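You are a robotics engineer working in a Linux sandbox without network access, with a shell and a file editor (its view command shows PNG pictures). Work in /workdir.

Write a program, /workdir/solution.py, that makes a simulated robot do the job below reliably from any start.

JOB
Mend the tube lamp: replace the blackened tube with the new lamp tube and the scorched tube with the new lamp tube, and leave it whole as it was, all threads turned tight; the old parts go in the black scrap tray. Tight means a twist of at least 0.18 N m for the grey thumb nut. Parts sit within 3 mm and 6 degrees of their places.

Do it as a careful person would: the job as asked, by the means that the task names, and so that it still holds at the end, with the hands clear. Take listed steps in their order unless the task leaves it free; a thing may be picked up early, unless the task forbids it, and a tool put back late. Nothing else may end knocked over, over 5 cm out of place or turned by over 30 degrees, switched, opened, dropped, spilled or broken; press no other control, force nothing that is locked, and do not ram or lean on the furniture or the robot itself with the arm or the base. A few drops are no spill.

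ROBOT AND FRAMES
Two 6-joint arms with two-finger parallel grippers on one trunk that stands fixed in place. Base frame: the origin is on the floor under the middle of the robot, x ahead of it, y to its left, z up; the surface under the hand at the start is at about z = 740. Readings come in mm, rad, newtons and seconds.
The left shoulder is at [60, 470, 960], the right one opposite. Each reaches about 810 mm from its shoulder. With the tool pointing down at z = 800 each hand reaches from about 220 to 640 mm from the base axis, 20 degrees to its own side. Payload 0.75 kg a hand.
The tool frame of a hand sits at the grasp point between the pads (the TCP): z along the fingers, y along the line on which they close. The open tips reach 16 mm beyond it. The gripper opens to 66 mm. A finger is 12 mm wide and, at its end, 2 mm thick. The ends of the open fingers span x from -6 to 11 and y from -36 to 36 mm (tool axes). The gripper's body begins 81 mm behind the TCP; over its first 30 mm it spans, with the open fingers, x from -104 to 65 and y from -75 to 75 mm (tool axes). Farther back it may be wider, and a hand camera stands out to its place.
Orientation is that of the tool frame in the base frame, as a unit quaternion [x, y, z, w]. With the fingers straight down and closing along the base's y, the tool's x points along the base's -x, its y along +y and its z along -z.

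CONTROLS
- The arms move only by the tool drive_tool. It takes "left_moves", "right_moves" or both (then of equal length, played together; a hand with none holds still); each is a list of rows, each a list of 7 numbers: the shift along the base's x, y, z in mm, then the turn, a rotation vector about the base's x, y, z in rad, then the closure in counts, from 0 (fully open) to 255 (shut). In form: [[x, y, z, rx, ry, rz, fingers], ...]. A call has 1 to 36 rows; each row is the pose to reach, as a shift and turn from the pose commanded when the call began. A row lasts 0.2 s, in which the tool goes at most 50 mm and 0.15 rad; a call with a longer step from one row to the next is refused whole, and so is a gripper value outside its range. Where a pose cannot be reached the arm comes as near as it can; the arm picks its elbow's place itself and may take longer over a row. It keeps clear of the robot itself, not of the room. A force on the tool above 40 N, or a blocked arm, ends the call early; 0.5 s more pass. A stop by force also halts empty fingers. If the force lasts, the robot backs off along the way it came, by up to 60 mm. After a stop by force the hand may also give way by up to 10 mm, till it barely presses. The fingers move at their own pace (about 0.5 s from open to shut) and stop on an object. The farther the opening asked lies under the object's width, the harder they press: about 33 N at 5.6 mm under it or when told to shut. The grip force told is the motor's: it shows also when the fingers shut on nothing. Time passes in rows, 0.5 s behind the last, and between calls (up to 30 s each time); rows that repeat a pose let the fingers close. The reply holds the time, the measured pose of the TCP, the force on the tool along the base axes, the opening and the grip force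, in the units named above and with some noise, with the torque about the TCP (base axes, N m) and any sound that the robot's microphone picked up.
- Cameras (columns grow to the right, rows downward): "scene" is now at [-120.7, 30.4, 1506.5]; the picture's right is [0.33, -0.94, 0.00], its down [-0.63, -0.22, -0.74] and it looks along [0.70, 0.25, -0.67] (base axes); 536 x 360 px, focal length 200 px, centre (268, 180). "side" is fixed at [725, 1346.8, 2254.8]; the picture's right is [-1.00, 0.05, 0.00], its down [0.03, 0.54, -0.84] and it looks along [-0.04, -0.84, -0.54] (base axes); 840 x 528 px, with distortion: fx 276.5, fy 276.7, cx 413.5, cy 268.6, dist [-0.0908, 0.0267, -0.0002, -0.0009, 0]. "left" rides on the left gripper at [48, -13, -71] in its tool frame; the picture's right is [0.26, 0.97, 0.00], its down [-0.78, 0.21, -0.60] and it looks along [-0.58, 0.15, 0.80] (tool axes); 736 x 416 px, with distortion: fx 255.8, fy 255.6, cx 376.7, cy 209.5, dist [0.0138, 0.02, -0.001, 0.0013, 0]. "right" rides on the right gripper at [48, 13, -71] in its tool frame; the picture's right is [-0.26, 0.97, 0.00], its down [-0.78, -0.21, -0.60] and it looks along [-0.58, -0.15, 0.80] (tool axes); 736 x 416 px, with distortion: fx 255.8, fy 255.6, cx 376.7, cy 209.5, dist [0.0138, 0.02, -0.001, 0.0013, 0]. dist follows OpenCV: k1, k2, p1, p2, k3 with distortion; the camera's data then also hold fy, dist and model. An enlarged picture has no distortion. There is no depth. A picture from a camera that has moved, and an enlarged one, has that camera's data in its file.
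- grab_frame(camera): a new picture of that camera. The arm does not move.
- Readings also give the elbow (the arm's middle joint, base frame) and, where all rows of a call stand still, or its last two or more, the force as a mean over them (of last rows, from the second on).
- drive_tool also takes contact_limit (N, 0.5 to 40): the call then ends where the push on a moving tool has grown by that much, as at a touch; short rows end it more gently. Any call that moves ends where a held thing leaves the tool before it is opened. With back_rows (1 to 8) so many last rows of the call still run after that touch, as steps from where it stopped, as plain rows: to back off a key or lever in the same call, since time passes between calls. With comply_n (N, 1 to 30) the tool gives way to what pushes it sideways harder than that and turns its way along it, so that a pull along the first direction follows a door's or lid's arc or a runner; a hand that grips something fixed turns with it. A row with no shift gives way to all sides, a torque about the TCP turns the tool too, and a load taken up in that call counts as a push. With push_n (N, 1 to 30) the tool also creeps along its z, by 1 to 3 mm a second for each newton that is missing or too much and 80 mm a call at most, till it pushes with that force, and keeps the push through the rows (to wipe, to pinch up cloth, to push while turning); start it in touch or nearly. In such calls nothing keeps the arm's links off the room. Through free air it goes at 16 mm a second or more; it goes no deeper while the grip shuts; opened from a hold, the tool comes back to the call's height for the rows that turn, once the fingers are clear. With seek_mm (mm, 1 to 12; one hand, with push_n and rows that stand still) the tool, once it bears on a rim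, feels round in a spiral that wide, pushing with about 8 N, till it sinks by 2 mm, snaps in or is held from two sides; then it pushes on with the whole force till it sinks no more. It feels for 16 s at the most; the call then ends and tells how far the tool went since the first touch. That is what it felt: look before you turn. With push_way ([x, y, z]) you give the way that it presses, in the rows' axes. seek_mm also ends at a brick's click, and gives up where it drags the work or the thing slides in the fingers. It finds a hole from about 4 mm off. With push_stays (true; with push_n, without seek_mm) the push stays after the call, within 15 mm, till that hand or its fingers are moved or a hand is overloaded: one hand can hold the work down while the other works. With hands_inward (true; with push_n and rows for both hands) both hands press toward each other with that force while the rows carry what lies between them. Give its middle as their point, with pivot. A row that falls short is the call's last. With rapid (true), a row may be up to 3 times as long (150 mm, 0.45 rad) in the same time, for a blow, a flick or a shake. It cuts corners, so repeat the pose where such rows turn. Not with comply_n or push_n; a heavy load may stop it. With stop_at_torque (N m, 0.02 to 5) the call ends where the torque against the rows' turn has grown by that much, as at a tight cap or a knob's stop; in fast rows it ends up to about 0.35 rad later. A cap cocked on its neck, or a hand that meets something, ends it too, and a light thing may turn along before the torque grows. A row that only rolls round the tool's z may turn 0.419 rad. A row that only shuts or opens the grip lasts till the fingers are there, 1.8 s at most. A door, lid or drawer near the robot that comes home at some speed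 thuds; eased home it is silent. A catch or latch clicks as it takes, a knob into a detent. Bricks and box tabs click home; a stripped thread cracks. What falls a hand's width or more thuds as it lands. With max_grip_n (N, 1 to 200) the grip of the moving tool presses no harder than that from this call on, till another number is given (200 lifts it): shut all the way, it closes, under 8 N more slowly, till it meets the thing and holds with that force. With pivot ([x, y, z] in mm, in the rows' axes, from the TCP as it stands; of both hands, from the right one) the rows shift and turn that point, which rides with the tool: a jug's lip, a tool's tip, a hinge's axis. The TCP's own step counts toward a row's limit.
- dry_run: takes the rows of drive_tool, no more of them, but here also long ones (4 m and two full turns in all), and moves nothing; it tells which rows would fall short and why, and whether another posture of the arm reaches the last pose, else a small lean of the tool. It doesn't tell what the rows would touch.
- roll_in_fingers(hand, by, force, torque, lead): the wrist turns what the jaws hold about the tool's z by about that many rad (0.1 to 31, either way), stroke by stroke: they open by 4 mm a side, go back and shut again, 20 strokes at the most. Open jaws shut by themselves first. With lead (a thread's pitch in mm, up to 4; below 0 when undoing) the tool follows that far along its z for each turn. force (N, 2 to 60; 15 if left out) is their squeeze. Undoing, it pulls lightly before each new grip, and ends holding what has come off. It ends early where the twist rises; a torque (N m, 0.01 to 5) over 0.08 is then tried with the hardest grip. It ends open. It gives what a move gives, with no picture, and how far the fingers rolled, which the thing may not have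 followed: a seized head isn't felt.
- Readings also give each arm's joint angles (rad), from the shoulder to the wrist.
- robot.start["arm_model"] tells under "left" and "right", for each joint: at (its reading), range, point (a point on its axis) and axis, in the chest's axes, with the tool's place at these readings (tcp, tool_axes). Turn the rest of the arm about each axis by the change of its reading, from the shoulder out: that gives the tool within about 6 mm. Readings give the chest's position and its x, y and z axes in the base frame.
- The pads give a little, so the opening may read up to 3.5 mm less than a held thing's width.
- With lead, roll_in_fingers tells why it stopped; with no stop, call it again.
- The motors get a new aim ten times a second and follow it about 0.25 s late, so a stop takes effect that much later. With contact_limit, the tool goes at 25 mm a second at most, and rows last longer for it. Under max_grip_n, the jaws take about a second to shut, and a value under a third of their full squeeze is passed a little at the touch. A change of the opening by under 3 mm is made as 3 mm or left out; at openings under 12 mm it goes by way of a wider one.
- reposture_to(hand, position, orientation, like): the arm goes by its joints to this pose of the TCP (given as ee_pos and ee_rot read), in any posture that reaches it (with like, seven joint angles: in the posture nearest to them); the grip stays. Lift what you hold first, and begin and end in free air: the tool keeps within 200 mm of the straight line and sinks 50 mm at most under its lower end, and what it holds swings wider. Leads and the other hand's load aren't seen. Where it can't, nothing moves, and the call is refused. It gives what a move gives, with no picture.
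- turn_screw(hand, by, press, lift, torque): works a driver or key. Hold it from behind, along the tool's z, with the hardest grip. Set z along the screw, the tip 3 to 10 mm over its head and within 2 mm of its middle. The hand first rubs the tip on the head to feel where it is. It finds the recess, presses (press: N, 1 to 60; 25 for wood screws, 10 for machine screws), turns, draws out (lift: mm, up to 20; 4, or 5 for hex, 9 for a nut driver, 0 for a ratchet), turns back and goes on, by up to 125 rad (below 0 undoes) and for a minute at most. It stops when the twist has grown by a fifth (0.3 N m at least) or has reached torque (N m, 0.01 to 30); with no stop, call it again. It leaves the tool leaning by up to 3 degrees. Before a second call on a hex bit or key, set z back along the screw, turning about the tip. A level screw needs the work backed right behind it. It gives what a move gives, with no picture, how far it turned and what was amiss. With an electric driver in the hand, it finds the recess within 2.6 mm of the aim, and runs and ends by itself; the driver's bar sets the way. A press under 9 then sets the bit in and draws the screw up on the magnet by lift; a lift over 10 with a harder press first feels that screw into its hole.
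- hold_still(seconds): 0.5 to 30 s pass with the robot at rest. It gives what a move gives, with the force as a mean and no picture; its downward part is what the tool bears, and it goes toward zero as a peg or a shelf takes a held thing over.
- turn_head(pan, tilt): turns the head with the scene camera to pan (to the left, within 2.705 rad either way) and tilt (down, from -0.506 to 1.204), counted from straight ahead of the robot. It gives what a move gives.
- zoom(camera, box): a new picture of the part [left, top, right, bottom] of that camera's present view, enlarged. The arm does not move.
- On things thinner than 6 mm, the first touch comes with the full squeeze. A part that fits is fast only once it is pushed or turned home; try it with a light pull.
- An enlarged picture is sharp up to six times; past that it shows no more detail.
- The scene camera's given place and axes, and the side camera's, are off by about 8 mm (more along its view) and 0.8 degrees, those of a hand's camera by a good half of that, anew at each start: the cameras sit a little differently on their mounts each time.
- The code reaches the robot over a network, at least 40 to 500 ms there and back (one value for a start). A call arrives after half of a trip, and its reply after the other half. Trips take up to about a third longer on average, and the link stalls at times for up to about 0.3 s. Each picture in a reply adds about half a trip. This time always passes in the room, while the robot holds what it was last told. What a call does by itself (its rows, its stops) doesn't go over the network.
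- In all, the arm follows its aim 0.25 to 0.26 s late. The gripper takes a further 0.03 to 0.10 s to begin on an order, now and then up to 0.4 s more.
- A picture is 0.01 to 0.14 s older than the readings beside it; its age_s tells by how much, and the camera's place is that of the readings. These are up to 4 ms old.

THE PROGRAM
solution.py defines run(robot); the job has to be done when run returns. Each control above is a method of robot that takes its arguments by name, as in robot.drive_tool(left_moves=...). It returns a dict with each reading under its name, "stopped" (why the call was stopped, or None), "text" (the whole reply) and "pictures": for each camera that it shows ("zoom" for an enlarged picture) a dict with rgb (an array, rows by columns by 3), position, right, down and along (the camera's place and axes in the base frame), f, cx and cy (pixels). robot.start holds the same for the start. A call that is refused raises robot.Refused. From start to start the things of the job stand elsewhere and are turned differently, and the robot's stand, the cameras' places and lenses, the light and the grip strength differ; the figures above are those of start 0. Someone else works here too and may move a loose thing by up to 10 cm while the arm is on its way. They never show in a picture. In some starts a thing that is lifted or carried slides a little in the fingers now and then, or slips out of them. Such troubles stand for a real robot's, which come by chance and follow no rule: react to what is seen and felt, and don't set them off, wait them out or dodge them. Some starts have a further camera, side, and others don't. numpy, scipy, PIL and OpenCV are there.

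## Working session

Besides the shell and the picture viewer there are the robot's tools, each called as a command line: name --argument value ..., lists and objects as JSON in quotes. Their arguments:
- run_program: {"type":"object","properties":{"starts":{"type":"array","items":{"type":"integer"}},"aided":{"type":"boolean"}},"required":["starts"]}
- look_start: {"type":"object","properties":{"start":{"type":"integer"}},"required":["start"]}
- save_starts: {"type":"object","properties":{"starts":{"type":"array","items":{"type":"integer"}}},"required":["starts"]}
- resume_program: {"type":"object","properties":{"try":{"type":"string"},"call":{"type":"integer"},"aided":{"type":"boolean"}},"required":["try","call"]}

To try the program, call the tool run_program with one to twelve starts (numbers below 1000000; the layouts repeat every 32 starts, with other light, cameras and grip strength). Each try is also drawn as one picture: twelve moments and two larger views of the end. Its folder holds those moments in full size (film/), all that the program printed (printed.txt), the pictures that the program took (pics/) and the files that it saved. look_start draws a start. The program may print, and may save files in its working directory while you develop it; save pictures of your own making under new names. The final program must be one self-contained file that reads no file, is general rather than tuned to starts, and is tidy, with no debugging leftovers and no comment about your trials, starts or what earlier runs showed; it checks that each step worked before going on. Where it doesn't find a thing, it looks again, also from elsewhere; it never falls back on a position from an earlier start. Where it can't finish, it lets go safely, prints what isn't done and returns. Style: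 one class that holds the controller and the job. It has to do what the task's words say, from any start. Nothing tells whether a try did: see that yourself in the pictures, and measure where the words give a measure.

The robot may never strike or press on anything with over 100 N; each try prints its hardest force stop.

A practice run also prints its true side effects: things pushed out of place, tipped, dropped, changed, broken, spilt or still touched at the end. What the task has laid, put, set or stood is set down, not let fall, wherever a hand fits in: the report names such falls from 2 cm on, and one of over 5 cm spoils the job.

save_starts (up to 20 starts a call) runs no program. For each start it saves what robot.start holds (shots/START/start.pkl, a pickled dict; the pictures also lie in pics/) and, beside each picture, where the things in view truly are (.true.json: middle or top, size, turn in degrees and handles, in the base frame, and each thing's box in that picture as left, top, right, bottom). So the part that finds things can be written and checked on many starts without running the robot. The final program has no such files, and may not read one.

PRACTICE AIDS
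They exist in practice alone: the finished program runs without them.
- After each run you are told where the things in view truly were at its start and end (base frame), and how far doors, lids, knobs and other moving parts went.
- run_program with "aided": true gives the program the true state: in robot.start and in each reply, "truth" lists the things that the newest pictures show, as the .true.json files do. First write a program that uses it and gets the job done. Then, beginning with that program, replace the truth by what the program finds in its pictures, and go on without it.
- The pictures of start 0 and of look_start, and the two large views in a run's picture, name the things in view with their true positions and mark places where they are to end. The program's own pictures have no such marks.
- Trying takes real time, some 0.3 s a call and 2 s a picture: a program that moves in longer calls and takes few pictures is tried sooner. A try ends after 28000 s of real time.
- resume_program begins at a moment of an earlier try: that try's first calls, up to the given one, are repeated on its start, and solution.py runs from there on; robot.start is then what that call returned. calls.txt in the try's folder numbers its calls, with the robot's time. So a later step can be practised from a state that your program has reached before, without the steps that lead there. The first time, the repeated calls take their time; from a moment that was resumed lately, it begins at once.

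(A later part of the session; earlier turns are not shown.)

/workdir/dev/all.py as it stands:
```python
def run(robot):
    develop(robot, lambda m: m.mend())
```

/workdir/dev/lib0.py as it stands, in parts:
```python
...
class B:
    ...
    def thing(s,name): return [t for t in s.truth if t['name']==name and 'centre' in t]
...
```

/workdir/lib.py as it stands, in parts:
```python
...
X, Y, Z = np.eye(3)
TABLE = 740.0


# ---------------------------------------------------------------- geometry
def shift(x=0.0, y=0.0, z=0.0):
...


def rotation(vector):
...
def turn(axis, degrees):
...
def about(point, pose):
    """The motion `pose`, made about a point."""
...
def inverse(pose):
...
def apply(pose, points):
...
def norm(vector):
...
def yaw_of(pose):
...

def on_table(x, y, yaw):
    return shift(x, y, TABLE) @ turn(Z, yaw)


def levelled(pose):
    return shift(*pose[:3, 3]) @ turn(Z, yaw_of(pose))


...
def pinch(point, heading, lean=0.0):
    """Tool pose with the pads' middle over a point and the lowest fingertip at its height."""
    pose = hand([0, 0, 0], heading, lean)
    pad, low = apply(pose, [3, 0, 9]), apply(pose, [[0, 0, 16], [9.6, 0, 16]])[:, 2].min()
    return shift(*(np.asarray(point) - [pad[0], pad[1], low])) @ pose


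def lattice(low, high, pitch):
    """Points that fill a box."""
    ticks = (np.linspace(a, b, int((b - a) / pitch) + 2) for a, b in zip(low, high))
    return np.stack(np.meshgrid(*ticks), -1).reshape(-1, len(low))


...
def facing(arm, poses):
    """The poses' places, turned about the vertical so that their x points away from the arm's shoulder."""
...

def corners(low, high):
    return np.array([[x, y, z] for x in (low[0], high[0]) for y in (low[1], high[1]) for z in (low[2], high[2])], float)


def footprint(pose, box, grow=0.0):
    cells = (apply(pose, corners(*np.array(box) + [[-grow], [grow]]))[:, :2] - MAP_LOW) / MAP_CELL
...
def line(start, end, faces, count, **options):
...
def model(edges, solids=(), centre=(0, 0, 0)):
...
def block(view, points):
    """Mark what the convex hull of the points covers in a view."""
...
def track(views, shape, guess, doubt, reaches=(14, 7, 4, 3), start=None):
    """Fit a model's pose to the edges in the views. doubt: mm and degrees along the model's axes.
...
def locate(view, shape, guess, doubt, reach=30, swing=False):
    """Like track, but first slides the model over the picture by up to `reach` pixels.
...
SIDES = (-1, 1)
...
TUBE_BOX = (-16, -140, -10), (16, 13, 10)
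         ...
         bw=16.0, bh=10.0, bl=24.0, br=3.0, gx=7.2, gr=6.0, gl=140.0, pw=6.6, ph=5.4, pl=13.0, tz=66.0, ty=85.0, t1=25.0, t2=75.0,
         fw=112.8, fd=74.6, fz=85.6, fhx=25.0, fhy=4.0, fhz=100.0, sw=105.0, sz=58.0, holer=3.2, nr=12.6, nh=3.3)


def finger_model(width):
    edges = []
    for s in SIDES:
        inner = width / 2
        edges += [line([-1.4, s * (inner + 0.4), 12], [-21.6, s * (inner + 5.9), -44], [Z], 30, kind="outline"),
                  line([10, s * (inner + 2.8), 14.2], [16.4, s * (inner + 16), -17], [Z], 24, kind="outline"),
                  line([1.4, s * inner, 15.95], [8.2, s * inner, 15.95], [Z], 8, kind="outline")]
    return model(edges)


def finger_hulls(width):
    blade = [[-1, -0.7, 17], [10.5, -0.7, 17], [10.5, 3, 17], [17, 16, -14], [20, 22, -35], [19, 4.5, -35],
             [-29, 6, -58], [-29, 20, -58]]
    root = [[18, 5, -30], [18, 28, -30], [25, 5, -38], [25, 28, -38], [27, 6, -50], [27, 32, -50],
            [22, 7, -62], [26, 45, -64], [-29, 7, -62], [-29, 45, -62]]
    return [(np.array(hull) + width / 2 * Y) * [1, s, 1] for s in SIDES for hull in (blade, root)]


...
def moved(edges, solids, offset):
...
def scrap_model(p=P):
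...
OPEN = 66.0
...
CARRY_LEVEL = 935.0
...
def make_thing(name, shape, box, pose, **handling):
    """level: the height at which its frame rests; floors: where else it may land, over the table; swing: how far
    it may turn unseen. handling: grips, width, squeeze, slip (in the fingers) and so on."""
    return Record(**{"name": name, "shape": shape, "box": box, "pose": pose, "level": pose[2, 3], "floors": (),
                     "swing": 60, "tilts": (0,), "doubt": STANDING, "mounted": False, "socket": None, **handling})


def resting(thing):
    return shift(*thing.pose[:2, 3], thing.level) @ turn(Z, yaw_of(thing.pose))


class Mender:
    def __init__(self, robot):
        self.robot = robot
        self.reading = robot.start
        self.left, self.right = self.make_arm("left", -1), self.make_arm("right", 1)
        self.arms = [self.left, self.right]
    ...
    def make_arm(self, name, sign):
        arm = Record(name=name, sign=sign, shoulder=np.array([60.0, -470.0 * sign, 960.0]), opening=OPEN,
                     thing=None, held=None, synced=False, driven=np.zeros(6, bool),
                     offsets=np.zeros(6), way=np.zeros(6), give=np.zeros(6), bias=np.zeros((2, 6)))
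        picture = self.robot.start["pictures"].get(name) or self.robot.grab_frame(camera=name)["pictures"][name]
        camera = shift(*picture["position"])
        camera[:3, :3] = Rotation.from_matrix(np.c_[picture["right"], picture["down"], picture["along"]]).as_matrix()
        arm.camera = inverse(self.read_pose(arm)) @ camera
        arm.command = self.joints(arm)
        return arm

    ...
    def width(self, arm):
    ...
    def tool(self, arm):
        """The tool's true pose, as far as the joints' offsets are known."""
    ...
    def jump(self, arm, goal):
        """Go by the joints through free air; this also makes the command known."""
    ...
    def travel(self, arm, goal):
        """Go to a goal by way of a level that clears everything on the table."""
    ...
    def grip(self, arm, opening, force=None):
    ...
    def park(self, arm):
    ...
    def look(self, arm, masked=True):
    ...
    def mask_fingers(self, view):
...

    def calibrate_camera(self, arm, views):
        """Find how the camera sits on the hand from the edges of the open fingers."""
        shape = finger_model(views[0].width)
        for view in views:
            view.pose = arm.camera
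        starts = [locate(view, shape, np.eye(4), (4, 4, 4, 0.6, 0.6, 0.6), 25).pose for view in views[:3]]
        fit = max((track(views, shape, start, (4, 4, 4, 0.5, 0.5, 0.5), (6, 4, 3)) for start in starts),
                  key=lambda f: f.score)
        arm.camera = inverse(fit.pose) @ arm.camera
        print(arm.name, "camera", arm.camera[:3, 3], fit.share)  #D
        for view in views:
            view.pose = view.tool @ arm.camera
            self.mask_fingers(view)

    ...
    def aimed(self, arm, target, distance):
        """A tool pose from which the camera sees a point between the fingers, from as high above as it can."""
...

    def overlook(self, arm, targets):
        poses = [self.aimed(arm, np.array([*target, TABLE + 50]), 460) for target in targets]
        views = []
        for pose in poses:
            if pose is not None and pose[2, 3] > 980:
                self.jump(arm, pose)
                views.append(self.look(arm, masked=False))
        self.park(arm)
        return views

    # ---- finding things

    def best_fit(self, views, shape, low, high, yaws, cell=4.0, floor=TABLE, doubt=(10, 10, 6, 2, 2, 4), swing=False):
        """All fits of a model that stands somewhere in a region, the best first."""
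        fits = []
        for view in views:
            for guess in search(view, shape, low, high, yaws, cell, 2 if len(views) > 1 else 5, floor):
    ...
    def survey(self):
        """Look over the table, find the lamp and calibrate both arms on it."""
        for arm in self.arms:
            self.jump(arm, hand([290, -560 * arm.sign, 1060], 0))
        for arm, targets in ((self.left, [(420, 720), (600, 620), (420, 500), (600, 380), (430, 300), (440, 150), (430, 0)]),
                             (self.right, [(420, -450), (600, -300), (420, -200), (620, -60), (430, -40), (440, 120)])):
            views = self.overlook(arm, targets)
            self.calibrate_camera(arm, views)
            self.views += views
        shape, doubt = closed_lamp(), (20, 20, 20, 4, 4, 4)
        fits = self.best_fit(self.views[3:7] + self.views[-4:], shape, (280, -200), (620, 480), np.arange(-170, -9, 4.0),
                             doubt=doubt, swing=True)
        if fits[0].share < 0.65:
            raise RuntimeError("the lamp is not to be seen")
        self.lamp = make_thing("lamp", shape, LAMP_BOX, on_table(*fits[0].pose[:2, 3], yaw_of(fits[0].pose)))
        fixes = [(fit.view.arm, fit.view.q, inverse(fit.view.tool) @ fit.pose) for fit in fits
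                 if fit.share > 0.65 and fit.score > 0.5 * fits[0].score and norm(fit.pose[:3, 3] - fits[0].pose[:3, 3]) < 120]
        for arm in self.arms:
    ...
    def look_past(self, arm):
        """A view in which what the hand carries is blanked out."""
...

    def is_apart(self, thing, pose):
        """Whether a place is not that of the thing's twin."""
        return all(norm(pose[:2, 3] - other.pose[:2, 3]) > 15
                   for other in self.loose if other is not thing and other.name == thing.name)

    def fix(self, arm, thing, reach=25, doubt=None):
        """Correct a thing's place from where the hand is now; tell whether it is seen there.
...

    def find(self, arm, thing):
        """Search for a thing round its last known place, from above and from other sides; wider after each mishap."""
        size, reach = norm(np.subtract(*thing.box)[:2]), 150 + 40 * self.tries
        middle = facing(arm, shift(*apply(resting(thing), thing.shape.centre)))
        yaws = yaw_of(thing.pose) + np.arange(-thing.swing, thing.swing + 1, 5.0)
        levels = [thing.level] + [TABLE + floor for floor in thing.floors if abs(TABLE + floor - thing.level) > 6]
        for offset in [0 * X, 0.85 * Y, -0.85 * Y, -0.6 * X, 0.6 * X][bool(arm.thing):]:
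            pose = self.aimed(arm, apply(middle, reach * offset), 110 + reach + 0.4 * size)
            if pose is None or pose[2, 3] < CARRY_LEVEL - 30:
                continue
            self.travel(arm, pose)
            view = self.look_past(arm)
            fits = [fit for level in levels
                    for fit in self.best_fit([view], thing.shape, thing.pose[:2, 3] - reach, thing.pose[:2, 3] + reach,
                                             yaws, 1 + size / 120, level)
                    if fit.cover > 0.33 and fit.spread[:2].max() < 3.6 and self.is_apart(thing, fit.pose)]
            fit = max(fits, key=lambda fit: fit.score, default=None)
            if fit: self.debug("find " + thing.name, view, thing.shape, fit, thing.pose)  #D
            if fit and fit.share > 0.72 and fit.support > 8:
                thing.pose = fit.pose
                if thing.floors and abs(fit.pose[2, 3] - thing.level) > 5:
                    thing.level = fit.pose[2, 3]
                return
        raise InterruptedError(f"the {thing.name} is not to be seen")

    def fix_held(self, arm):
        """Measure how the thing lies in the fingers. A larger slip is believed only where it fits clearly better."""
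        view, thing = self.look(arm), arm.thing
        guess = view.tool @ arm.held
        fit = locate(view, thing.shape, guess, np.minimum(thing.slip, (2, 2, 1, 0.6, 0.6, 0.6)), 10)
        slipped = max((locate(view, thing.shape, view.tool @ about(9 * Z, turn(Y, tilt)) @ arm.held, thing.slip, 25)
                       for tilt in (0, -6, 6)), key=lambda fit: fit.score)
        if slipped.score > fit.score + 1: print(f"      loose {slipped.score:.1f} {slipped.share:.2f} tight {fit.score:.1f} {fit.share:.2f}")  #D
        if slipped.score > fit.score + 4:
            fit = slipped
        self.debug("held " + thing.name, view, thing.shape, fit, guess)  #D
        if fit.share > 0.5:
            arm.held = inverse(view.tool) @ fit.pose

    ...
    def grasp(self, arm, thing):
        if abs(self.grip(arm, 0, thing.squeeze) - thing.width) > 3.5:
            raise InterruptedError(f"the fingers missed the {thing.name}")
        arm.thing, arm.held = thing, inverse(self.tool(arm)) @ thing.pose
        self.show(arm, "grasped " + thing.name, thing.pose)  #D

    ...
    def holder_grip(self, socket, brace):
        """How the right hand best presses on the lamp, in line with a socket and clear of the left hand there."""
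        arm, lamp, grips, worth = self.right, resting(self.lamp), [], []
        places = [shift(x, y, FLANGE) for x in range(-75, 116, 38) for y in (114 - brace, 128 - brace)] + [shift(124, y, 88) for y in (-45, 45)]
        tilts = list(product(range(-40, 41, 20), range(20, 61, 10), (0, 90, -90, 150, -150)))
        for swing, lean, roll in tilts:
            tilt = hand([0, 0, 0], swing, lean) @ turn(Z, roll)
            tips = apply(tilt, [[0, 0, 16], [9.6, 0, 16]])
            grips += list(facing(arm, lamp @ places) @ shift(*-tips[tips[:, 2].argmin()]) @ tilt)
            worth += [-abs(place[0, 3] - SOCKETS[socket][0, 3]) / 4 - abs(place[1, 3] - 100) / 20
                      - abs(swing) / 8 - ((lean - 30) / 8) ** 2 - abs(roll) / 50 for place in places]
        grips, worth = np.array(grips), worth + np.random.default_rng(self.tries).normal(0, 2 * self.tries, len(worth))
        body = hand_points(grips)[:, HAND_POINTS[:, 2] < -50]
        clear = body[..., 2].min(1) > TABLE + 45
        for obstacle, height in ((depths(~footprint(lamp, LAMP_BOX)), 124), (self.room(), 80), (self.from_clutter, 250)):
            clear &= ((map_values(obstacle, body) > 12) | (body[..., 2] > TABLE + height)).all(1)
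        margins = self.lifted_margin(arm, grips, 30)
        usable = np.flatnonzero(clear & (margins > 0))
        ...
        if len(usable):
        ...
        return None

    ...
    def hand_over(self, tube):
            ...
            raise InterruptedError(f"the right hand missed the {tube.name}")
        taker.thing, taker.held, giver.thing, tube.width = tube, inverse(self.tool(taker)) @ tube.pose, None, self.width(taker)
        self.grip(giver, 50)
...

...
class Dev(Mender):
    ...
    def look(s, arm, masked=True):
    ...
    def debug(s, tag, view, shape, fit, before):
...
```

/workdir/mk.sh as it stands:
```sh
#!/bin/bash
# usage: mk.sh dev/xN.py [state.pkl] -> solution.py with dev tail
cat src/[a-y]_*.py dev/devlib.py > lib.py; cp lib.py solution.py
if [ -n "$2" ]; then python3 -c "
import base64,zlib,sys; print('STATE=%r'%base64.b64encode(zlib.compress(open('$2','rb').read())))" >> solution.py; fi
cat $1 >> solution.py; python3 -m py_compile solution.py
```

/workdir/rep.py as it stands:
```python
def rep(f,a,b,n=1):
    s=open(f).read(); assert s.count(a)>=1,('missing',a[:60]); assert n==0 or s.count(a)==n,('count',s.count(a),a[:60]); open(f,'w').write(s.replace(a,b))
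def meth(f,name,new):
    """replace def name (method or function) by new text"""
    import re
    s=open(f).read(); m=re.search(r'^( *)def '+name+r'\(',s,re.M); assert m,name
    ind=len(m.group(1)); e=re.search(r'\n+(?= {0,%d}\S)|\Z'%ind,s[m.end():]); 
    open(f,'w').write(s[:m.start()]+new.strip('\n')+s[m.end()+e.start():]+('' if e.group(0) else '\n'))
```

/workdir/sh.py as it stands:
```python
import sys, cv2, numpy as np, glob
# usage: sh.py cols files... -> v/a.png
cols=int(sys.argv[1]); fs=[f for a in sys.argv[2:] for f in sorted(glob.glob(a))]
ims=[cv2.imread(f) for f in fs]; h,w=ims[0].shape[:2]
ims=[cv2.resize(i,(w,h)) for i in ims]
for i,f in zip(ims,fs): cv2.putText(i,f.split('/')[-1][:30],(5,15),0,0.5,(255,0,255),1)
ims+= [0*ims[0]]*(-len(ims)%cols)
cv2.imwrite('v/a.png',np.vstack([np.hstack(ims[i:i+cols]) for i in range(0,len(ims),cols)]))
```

```bash
cd /workdir; cat t20.py; python3 sh.py 2 runs/037_start87/d0503* runs/037_start120/d0*find_scrap* 2>/dev/null; ls runs/037_start120/d0*find_scrap* | wc -l
```

```text
from off import *
import time, io
ims=[]
for s,d in enumerate(pickle.load(open('fakes.pkl','rb'))):
    if len(sys.argv)>1 and str(s) not in sys.argv[1:]: continue
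    m=Dev.__new__(Dev); m.__dict__.update(d); m.tries=0; t0=time.time(); start=m.lamp.pose; n=[0]
    def drag(goal): m.lamp.pose=shift(3,-3)@goal@turn(Z,2); n[0]+=1
    m.drag_lamp=drag
    buf=io.StringIO()
    with contextlib.redirect_stdout(buf): m.arrange_bench()
    t1=time.time(); last=buf.getvalue().strip().split('\n')[-1].split()[-2:]
    m.hood.pose=m.hood_place; m.loose=[m.hood]; buf=io.StringIO()
    with contextlib.redirect_stdout(buf):
        for k in (0,2): m.holder_grip(k,-4)
    print(s,n[0],'%.0f,%.0f,%.0f'%(*start[:2,3],yaw_of(start)),'> %.0f,%.0f,%.0f'%(*m.lamp.pose[:2,3],yaw_of(m.lamp.pose)),'lev %.0f gap %.0f sp %.0f'%(waist_lever(m.left,m.lamp.pose),*map(float,last)),buf.getvalue().replace('\n','').replace('holder','|').replace(' ','').replace('.]',']'),'%.0f/%.0fs'%(t1-t0,time.time()-t1))
    im=np.zeros(m.from_edge.shape+(3,),np.uint8); im[m.from_edge>0]=(150,200,220); im[(m.from_clutter<0)|(m.room()<0)]=(0,0,160); im[footprint(start,LAMP_BOX)]=(220,200,255)
    im[footprint(m.lamp.pose,LAMP_BOX)]=(200,100,255); a,g=m.choose_grip(m.hood,m.lamp.pose,m.hood_place); im[footprint(m.hood_place,HOOD_BOX)]=(0,160,0) if a is m.left else (160,0,0)
    for side in SIDES:
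        a=m.arms[int((np.minimum(m.nut_margins(m.lamp.pose, side), 0.2) + [0.01, 0]).argmax())]; m.tool=lambda arm:m.stud(arm,side); p=m.nut_place(a); m.loose.append(Record(pose=p,box=NUT_BOX)); im[footprint(p,NUT_BOX)]=(0,160,0) if a is m.left else (160,0,0)
    im=upright(im).copy(); cv2.putText(im,str(s),(5,20),0,.6,(255,255,255),2); ims.append(im)
ims+=[0*ims[0]]*(-len(ims)%4); cv2.imwrite('v/a.png',np.vstack([np.hstack(ims[i:i+4]) for i in range(0,len(ims),4)]))
6
```

View /workdir/v/a.png

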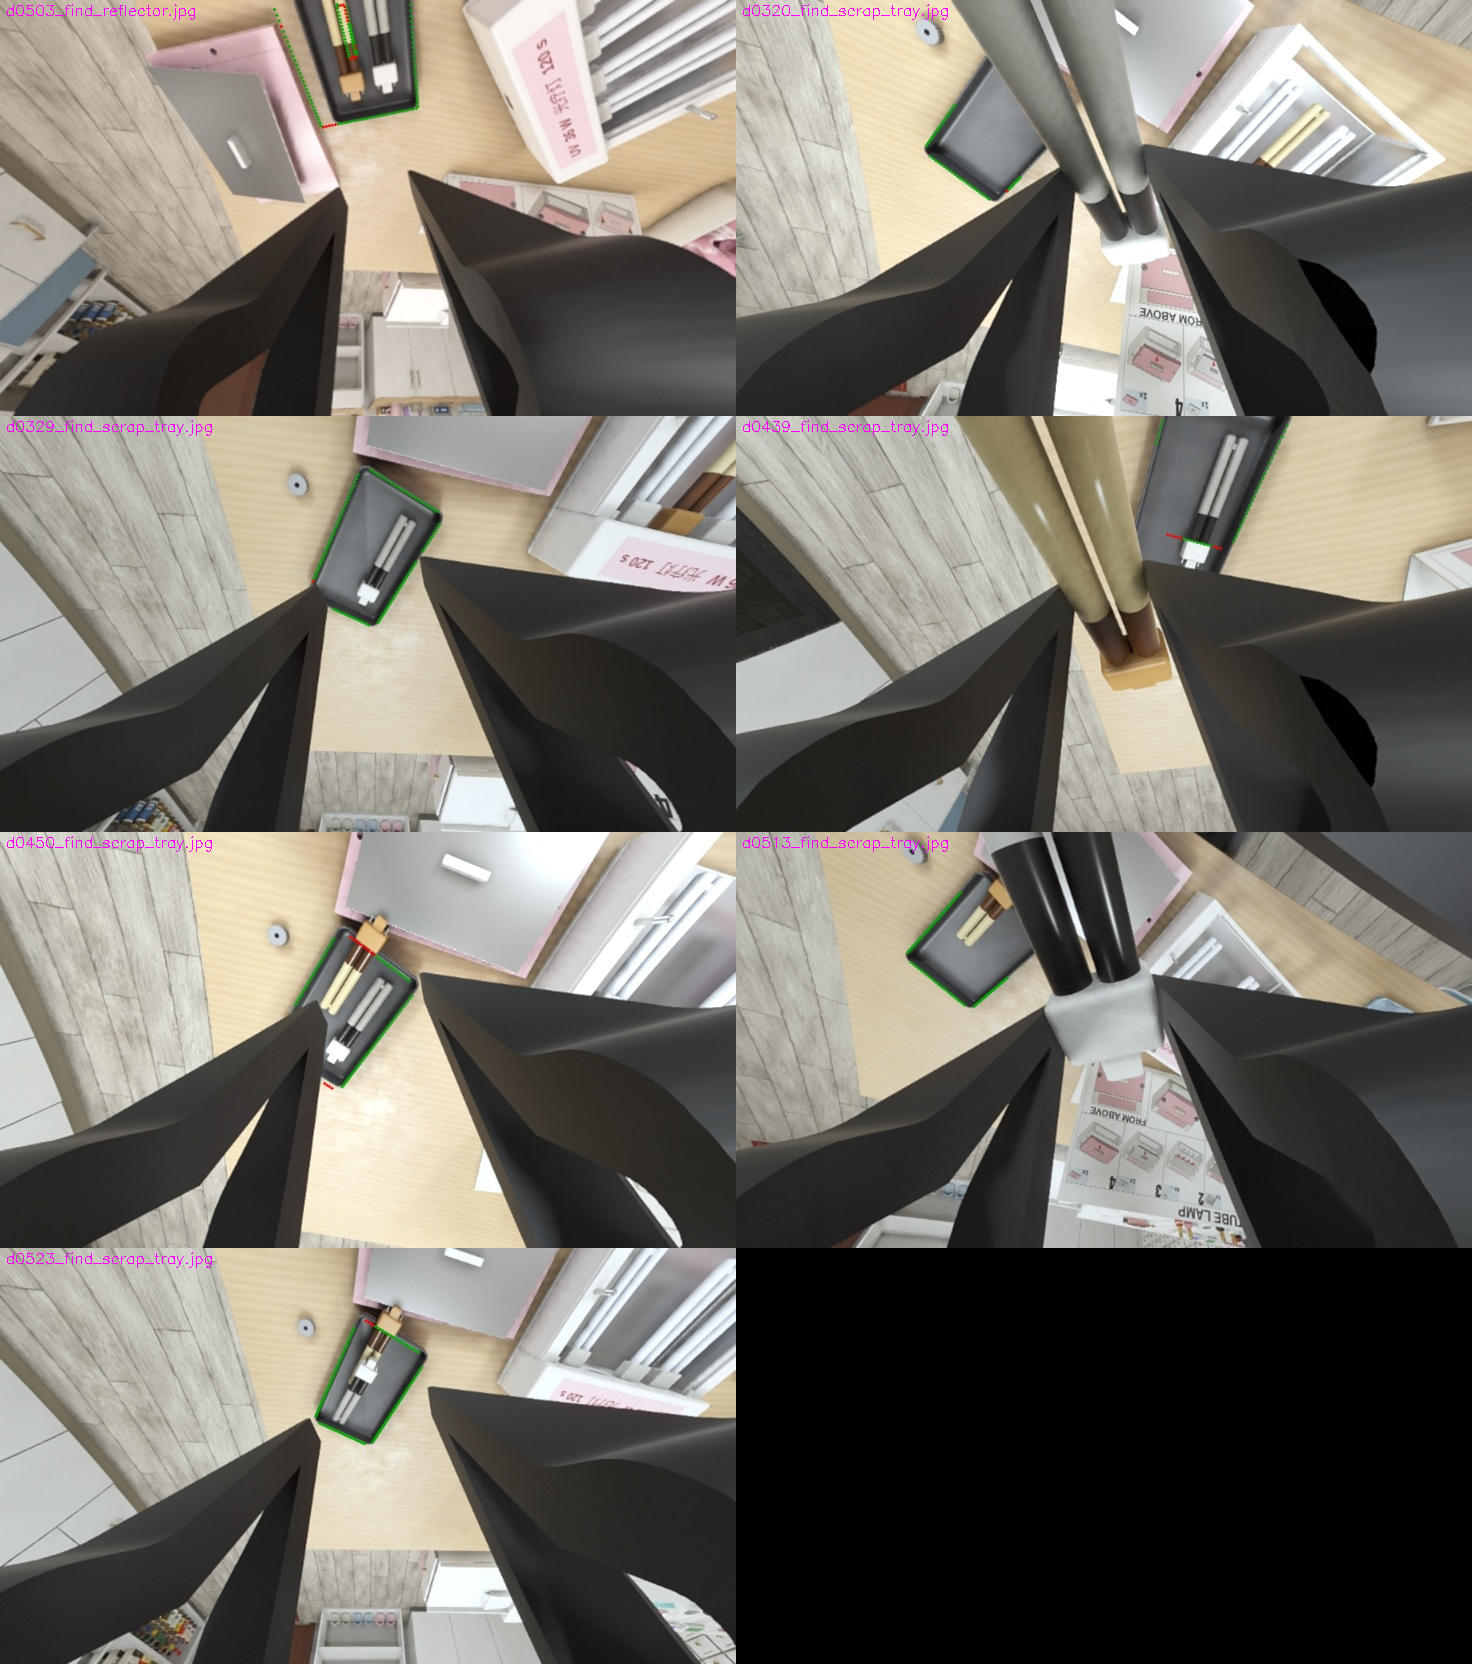

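```bash
cd /workdir
cat > e.py <<'E'
from rep import *
A,B,C,D,E,F,G=['src/%s.py'%n for n in 'a_geo b_vision c_models d_ctl e_find f_plan g_job'.split()]
# finger frame
rep(A,'''apply(pose, [3, 0, 9]), apply(pose, [[0, 0, 16], [9.6, 0, 16]])[:, 2].min()''','''apply(pose, PAD), apply(pose, TIPS)[:, 2].min()''')
rep(A,'TABLE = 740.0\n','TABLE = 740.0\nPAD, TIPS = np.array([1.7, 0, 9]), np.array([[-1.3, 0, 16], [8.3, 0, 16]])\n')
rep(A,'''def lattice(''','''def between_pads(held):
    """A thing's pose in the tool frame once the fingers have centred and squared it."""
    k = abs(held[1, :3]).argmax()
    held = about(PAD, rotation(np.cross(held[:3, k], Y * np.sign(held[1, k])))) @ held
    return shift(y=-held[1, 3]) @ held


def lattice(''')
rep(A,'''def on_table(x, y, yaw):''','''def tipped(x, y, z, front=0.0, left=0.0):
    """A plate's pose from its seat, with its front and its left side lowered by so many degrees."""
    return shift(x, y, z) @ about(84 * Z, turn(X, front) @ turn(Y, -left))


def on_table(x, y, yaw):''')
rep(A,'''def levelled(pose):
    return shift(*pose[:3, 3]) @ turn(Z, yaw_of(pose))
''','''def levelled(pose, point):
    """The pose, turned level about a point of its own frame."""
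    return shift(*apply(pose, point)) @ turn(Z, yaw_of(pose)) @ shift(*-point)
''')
rep(A,'\n\n\n\ndef corners','\n\n\ndef corners')
rep(F,'tips = apply(tilt, [[0, 0, 16], [9.6, 0, 16]])','tips = apply(tilt, TIPS)')
meth(C,'finger_model','''
def finger_model(width):
    edges = []
    for s in SIDES:
        inner = width / 2
        edges += [line([-2.7, s * (inner + 0.4), 12], [-22.9, s * (inner + 5.9), -44], [Z], 30, kind="outline"),
                  line([8.7, s * (inner + 2.8), 14.2], [15.1, s * (inner + 16), -17], [Z], 24, kind="outline"),
                  line([0.1, s * inner, 15.95], [6.9, s * inner, 15.95], [Z], 8, kind="outline")]
    return model(edges)
''')
rep(C,'(np.array(hull) + width / 2 * Y)','(np.array(hull) + [TIPS[0, 0], width / 2, 0])')
rep(C,'fz=85.6','fz=84.5'); rep(C,'fhz=100.0','fhz=98.9'); rep(C,'nr=12.6','nr=12.25')
# calibration
meth(D,'calibrate_camera','''
    def calibrate_camera(self, arm, views, narrow):
        """Find how the camera sits on the hand from the edges of the open fingers; a view of them half shut confirms it."""
        shape = finger_model(views[0].width)
        for view in (*views, narrow):
            view.pose = arm.camera
        starts = [locate(view, shape, np.eye(4), (4, 4, 4, 0.6, 0.6, 0.6), 25).pose for view in views[:3]]
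        first = max((track(views, shape, start, (4, 4, 4, 0.5, 0.5, 0.5), (6, 4, 3)) for start in starts),
                    key=lambda fit: fit.score)
        rivals = [track(views, shape, np.eye(4), (5, 5, 5, 0.5, 0.5, 0.5), (8, 5, 3), first.pose @ shift(0, y, z))
                  for y in (-2, 0, 2) for z in (-4, 0, 4)]
        check = partial(track, [narrow], finger_model(narrow.width), doubt=(0.2, 0.2, 0.2, 0.05, 0.05, 0.05), reaches=(3,))
        fit = max([first, *rivals], key=lambda fit: fit.score + 3 * check(fit.pose).score)
        print(arm.name, "camera", (inverse(fit.pose) @ arm.camera)[:3, 3], (fit.pose - first.pose)[:3, 3], round(fit.share, 2), round(check(fit.pose).share, 2))  #D
        arm.camera = inverse(fit.pose) @ arm.camera
        for view in views:
            view.pose = view.tool @ arm.camera
            self.mask_fingers(view)
''')
meth(D,'overlook','''
    def overlook(self, arm, targets):
        """Views of the table round some points, with which the hand's camera is also calibrated."""
        poses = [self.aimed(arm, np.array([*target, TABLE + 50]), 460) for target in targets]
        views = []
        for pose in poses:
            if pose is not None and pose[2, 3] > 980:
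                self.jump(arm, pose)
                views.append(self.look(arm, masked=False))
        self.grip(arm, 20)
        narrow = self.look(arm, masked=False)
        self.grip(arm, OPEN)
        self.park(arm)
        self.calibrate_camera(arm, views, narrow)
        return views
''')
rep(E,'''            views = self.overlook(arm, targets)
            self.calibrate_camera(arm, views)
            self.views += views
''','''            self.views += self.overlook(arm, targets)
''')
rep(D,'''def resting(thing):
    return shift(*thing.pose[:2, 3], thing.level) @ turn(Z, yaw_of(thing.pose))
''','''def resting(thing):
    """Where a thing would be if it stood level on what it last rested on."""
    pose = levelled(thing.pose, thing.shape.centre)
    return shift(z=thing.level - pose[2, 3]) @ pose


def middle_of(thing, pose):
    return apply(pose, np.mean(thing.box, 0))
''')
rep(D,'thing=None, held=None, synced=False,','thing=None, held=None, synced=False, rise=0.0,')
rep(D,'''"swing": 60, "tilts": (0,),''','''"swing": 60, "tilts": (), "shuns": (),''')
rep(D,'''it may turn unseen. handling''','''it may turn unseen; tilts: how it may lie askew; shuns: what it may be mistaken for. handling''')
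meth(E,'is_apart','''
    def is_apart(self, thing, pose):
        """Whether a place is not that of another thing of the same kind."""
        return all(norm((middle_of(thing, pose) - middle_of(other, other.pose))[:2]) > 15
                   for other in self.loose if other is not thing and other.box == thing.box)
''')
meth(E,'fix','''
    def fix(self, arm, thing, reach=25):
        """Correct a thing's place from where the hand is now; tell whether it is seen there.

        A poor fit is also tried farther along the thing's edges, in case it was moved."""
        view, level = self.look_past(arm), resting(thing)
        guesses = [level] + [thing.pose] * bool(thing.pose[2, 2] < 0.9993)
        fit = max((locate(view, thing.shape, guess, thing.doubt, reach) for guess in guesses), key=lambda fit: fit.score)
        if fit.share < 0.9:
            fit = self.askew(view, thing, fit, level)
        if fit.share < 0.85:
            for step in np.concatenate([np.outer((-75, -50, -25, 25, 50, 75), axis) for axis in (X, Y)]):
                rival = locate(view, thing.shape, level @ shift(*step), thing.doubt, 25)
                if rival.share > max(fit.share + 0.05, 0.75) and rival.score > fit.score + 3 and self.is_apart(thing, rival.pose):
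                    fit = rival
        if not self.believe(view, thing, fit):
            return False
        arm.rise = np.clip((apply(fit.pose, thing.shape.centre) - apply(level, thing.shape.centre))[2], -5, 5)
        return True

    def refine(self, arm, thing, reach, doubt):
        """Like fix, for a thing that this hand has just seen from nearby."""
        view = self.look_past(arm)
        return self.believe(view, thing, locate(view, thing.shape, shift(z=arm.rise) @ resting(thing), doubt, reach))

    def believe(self, view, thing, fit):
        self.debug("fix " + thing.name, view, thing.shape, fit, thing.pose)  #D
        seen = fit.share > 0.55 and fit.support > 8 and fit.spread[:2].max() < 3.6
        if seen:
            thing.pose = fit.pose
        return seen

    def askew(self, view, thing, fit, near):
        """The fit, or a clearly better one of the thing lying tilted near a pose."""
        rivals = [locate(view, thing.shape, near @ about(thing.shape.centre, rotation(np.radians(tilt))), (8, 8, 8, 4, 4, 4), 25)
                  for tilt in thing.tilts]
        return max([fit] + [rival for rival in rivals if rival.score > fit.score + 4], key=lambda fit: fit.score)
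''')
meth(E,'find','''
    def find(self, arm, thing):
        """Search for a thing round its last known place, from above and from other sides; wider after each mishap."""
        size, reach = norm(np.subtract(*thing.box)[:2]), 150 + 40 * self.tries
        middle = facing(arm, shift(*middle_of(thing, resting(thing))))
        yaws = yaw_of(thing.pose) + np.arange(-thing.swing, thing.swing + 1, 5.0)
        levels = [thing.level] + [TABLE + floor for floor in thing.floors if abs(TABLE + floor - thing.level) > 6]
        for offset in [0 * X, 0.85 * Y, -0.85 * Y, -0.6 * X, 0.6 * X][bool(arm.thing):]:
            pose = self.aimed(arm, apply(middle, reach * offset), 110 + reach + 0.4 * size)
            if pose is None or pose[2, 3] < CARRY_LEVEL - 30:
                continue
            self.travel(arm, pose)
            if not arm.thing and arm.opening < OPEN:
                self.grip(arm, OPEN)
            view = self.look_past(arm)
            for other in thing.shuns:
                block(view, apply(other.pose, corners(*other.box)))
            fits = [fit for level in levels
                    for fit in self.best_fit([view], thing.shape, thing.pose[:2, 3] - reach, thing.pose[:2, 3] + reach,
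                                             yaws, 1 + size / 120, level)]
            fits = sorted((fit for fit in fits if self.is_apart(thing, fit.pose)), key=lambda fit: -fit.score)
            fits += [self.askew(view, thing, fit, fit.pose) for fit in fits[:3] if fits[0].share < 0.9]
            fit = max((fit for fit in fits if fit.cover > 0.33 and fit.spread[:2].max() < 3.6 and self.is_apart(thing, fit.pose)),
                      key=lambda fit: fit.score, default=None)
            if fit: self.debug("find " + thing.name, view, thing.shape, fit, thing.pose)  #D
            if fit and fit.share > 0.72 and fit.support > 8:
                thing.pose, level = fit.pose, levelled(fit.pose, thing.shape.centre)[2, 3]
                if thing.floors and abs(level - thing.level) > 5:
                    thing.level = level
                return
        raise InterruptedError(f"the {thing.name} is not to be seen")
''')
rep(E,'''        guess = view.tool @ arm.held
        fit = locate''','''        guess = view.tool @ between_pads(arm.held)
        fit = locate''')
rep(E,'view.tool @ about(9 * Z, turn(Y, tilt)) @ arm.held, thing.slip','view.tool @ about(PAD, turn(Y, tilt)) @ between_pads(arm.held), thing.slip')
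rep(E,'arm.thing, arm.held = thing, inverse(self.tool(arm)) @ thing.pose','arm.thing, arm.held = thing, between_pads(inverse(self.tool(arm)) @ thing.pose)')
rep(G,'taker.thing, taker.held, giver.thing, tube.width = tube, inverse(self.tool(taker)) @ tube.pose, None, self.width(taker)',
 'taker.thing, giver.thing, tube.width = tube, None, self.width(taker)\n        taker.held = between_pads(inverse(self.tool(taker)) @ tube.pose)')
import re
s=open(G).read(); s=re.sub(r'self\.fix\((arm, (?:self\.)?lamp, \d+, \()',r'self.refine(\1',s); open(G,'w').write(s)
E
python3 e.py; grep -n "self.fix(\|self.refine(" src/*.py | cut -c1-140
cat > t39.py <<'E'
from off2 import *
import re
for r in sorted(glob.glob('runs/037_*')):
    r=r[5:]; V=views(r); tray=None
    for n,e in sorted(V.items()):
        if not e['items'] or e['arm']!='right': continue
        tag,p=e['items'][0]
        if tag=='find scrap tray': tray=view(e).pose@p; last=n
        elif tag.startswith('held') and 'tube' in tag and tray is not None and n-last<4:
            v=view(e); block(v,apply(v.pose@p,corners(*np.array(TUBE_BOX)+[[-2],[2]]))); g=on_table(*tray[:2,3],yaw_of(tray))
            out=[]
            for d in ([0,0,0],[30,0,0],[0,40,0],[0,-40,0]):
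                f=locate(v,scrap_model(),g@shift(*d),(6,6,2.5,.5,.5,2),40); out+=[f'{f.share:.2f} {f.support:.0f} {max(f.spread[:2]):.1f} {(inverse(g)@f.pose)[:2,3]}']
            print(r,n,' | '.join(out))
E
./mk.sh dev/all.py; ./py t39.py
```

```text
src/e_find.py:172:            if not self.fix(arm, thing):
src/e_find.py:184:            if not self.fix(arm, thing, 15) or norm(difference(thing.pose @ grip, expected)[:3]) > 9:
src/g_job.py:29:        if not self.refine(arm, lamp, 40, (10, 10, 2.5, 0.5, 0.5, 6)):
src/g_job.py:61:        self.refine(arm, lamp, 12, (3, 3, 2, 0.4, 0.4, 1))
src/g_job.py:118:            self.refine(arm, lamp, 12, (2, 2, 1, 0.3, 0.3, 1))
src/g_job.py:169:            self.refine(arm, lamp, 12, (3, 3, 2, 0.4, 0.4, 1))
src/g_job.py:196:            self.refine(arm, lamp, 12, (2, 2, 1, 0.3, 0.3, 1))
src/g_job.py:276:            self.refine(arm, lamp, 10, (2, 2, 0.5, 0.2, 0.2, 0.7))
src/g_job.py:328:        self.refine(arm, self.lamp, 15, (4, 4, 2, 0.5, 0.5, 1.5))
037_start120 322 1.00 32 2.1 [0.3 1.2] | 0.65 20 4.1 [7.2 5.6] | 0.83 28 6.0 [-1.4 40. ] | 1.00 28 6.0 [ -0.9 -40. ]
037_start120 442 0.96 27 6.0 [-1.8  0. ] | 0.28 9 6.0 [26.6  0. ] | 1.00 29 1.8 [-2.  38.6] | 0.70 29 6.0 [ -1.6 -40. ]
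037_start120 516 1.00 27 1.0 [ 0.4 -1.7] | 0.19 5 2.9 [26.4 -1.2] | 1.00 21 6.0 [-0.2 40.1] | 0.83 34 1.2 [ -1.5 -28.6]
037_start66 301 0.96 25 6.0 [-2.2 -0.1] | 0.17 1 6.0 [30.  -0.4] | 1.00 25 6.0 [-1.3 40. ] | 0.82 27 6.0 [  0.3 -39.9]
037_start70 288 1.00 44 6.0 [-3.4 -0.1] | 1.00 44 6.0 [-3.4 -0. ] | 0.84 40 6.0 [-3.4 40. ] | 1.00 44 6.0 [ -3.4 -40.1]
037_start70 413 0.98 44 6.0 [-3.4  0.1] | 0.43 19 6.0 [26.4  0. ] | 0.95 41 6.0 [-1.6 40.1] | 0.86 40 6.0 [ -3.2 -39.9]
037_start82 301 1.00 28 6.0 [-0.5 -0. ] | 0.00 0 6.0 [30.  0.] | 1.00 24 6.0 [-0.4 40. ] | 0.90 29 6.0 [ -0.6 -40. ]
037_start82 413 1.00 33 2.1 [ 0.6 -8.8] | 0.52 15 4.2 [29.4 -5. ] | 1.00 29 1.6 [ 0.7 34.5] | 0.76 27 6.0 [  0.5 -40.1]
037_start84 282 0.97 35 2.2 [ 0.1 -8.1] | 0.97 34 2.3 [ 1.5 -5.7] | 0.82 32 6.0 [-0.1 40. ] | 0.97 32 6.0 [  0.2 -40. ]
037_start84 388 0.93 36 6.0 [1. 0.] | 0.21 8 6.0 [36. -0.] | 0.84 34 6.0 [ 1.  40.1] | 0.94 32 6.0 [  0.2 -40.3]
037_start87 285 1.00 41 2.7 [-2.3  2.2] | 0.65 17 4.1 [22.7  1.3] | 0.83 38 6.0 [-2.7 40. ] | 1.00 40 6.0 [ -1.9 -40. ]
037_start87 404 0.71 24 6.0 [ 0.2 -0. ] | 0.31 13 6.0 [40.5  0. ] | 0.68 25 6.0 [ 0.1 40. ] | 0.61 17 6.0 [  0.3 -40. ]
037_start92 295 0.95 38 6.0 [-0.  -0.3] | 1.00 40 6.0 [-0.4 -0.1] | 0.93 39 6.0 [-1.6 40. ] | 0.95 39 6.0 [ -2.  -40.2]
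037_start92 418 0.54 22 6.0 [ 0.9 -0. ] | 0.17 7 6.0 [33.7  0. ] | 0.48 21 6.0 [ 1.4 40. ] | 0.89 16 6.0 [ -1.5 -40. ]
037_start97 279 1.00 36 2.1 [-2.4 -9.5] | 0.59 22 3.9 [ 7.  -0.4] | 0.85 33 6.0 [-0. 40.] | 1.00 34 6.0 [ -0.5 -39.9]
037_start97 409 0.95 20 6.0 [-3.1  0.1] | 0.34 13 6.0 [34.4  0. ] | 0.88 23 6.0 [-3.2 40. ] | 0.90 19 6.0 [ -2.7 -40. ]
037_start99 282 1.00 35 2.1 [-0.2 -0.6] | 1.00 35 2.6 [1.5 2.2] | 0.84 31 6.0 [ 0.  40.1] | 0.94 31 6.0 [  0.3 -40. ]
037_start99 392 0.97 31 6.0 [ 1.3 -0. ] | 0.21 7 4.1 [32.7 -2.7] | 0.88 30 3.3 [ 1.6 41.2] | 0.97 29 6.0 [  0.4 -40. ]
```

```bash
cd /workdir; grep -h "find " runs/037_*/out.txt | grep share | awk '{print $4,$5,$7,$9,$11,$13,$15}' | sed 's/ share//' | cut -c1-60 | awk '{printf "%s | ", $0} NR%4==0{print ""}' | head -30
```

```text
scrap tray 0.98 29 21 0.40 3.1 | scrap tray 0.99 70 53 0.88 0.4 | scrap tray 0.84 32 21 0.41 2.7 | scrap tray 0.85 48 34 0.61 0.9 | 
scorched tube 0.65 61 31 0.54 0.8 | scorched tube 0.70 63 33 0.71 3.5 | scorched tube 0.69 78 39 0.58 0.9 | scorched tube 0.74 53 31 0.72 2.1 | 
scorched tube 0.85 66 38 0.74 0.9 | scorched tube 0.83 46 27 0.83 3.0 | scrap tray 1.00 40 30 0.62 3.2 | scrap tray 0.95 58 34 0.95 1.0 | 
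scorched tube 0.85 53 31 0.82 1.9 | scorched tube 0.72 83 39 0.68 3.2 | scorched tube 0.82 45 28 0.74 2.6 | scorched tube 0.92 85 55 0.77 0.9 | 
scrap tray 1.00 50 38 0.67 2.6 | scrap tray 1.00 64 49 0.80 0.6 | scrap tray 1.00 42 32 0.52 2.3 | scrap tray 1.00 78 59 0.88 0.5 | 
scrap tray 1.00 41 31 0.52 2.3 | scrap tray 0.98 78 59 0.88 0.5 | scrap tray 0.98 48 34 0.42 1.3 | scrap tray 1.00 74 56 0.81 0.6 | 
scrap tray 0.98 47 33 0.41 1.3 | scrap tray 0.99 74 56 0.81 0.6 | scrap tray 1.00 38 28 0.47 2.6 | scrap tray 0.99 78 58 0.88 0.4 | 
scrap tray 1.00 37 28 0.47 2.6 | scrap tray 0.99 78 59 0.88 0.4 | scrap tray 0.63 53 11 0.62 2.6 | scrap tray 1.00 43 33 0.42 3.3 | 
scrap tray 0.99 82 62 0.92 0.4 | scrap tray 0.58 49 6 0.59 2.6 | scrap tray 1.00 43 34 0.43 2.7 | scrap tray 1.00 82 63 0.93 0.4 | 
reflector sup sc cov sp moved | reflector sup sc cov sp moved | scrap tray 0.86 30 19 0.34 3.6 | scrap tray 1.00 75 58 0.86 0.4 | 
scrap tray 0.87 32 20 0.37 3.4 | scrap tray 1.00 75 58 0.86 0.4 | scrap tray 0.98 44 32 0.38 1.3 | scrap tray 0.99 83 63 0.91 0.4 | 
scrap tray 1.00 35 27 0.49 2.9 | scrap tray 1.00 72 55 0.91 0.5 | scrap tray 0.98 35 27 0.38 1.9 | scrap tray 1.00 78 60 0.86 0.6 | 
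scrap tray 1.00 34 27 0.38 2.1 | scrap tray 1.00 78 60 0.86 0.6 | nut sup sc cov sp moved | 
```

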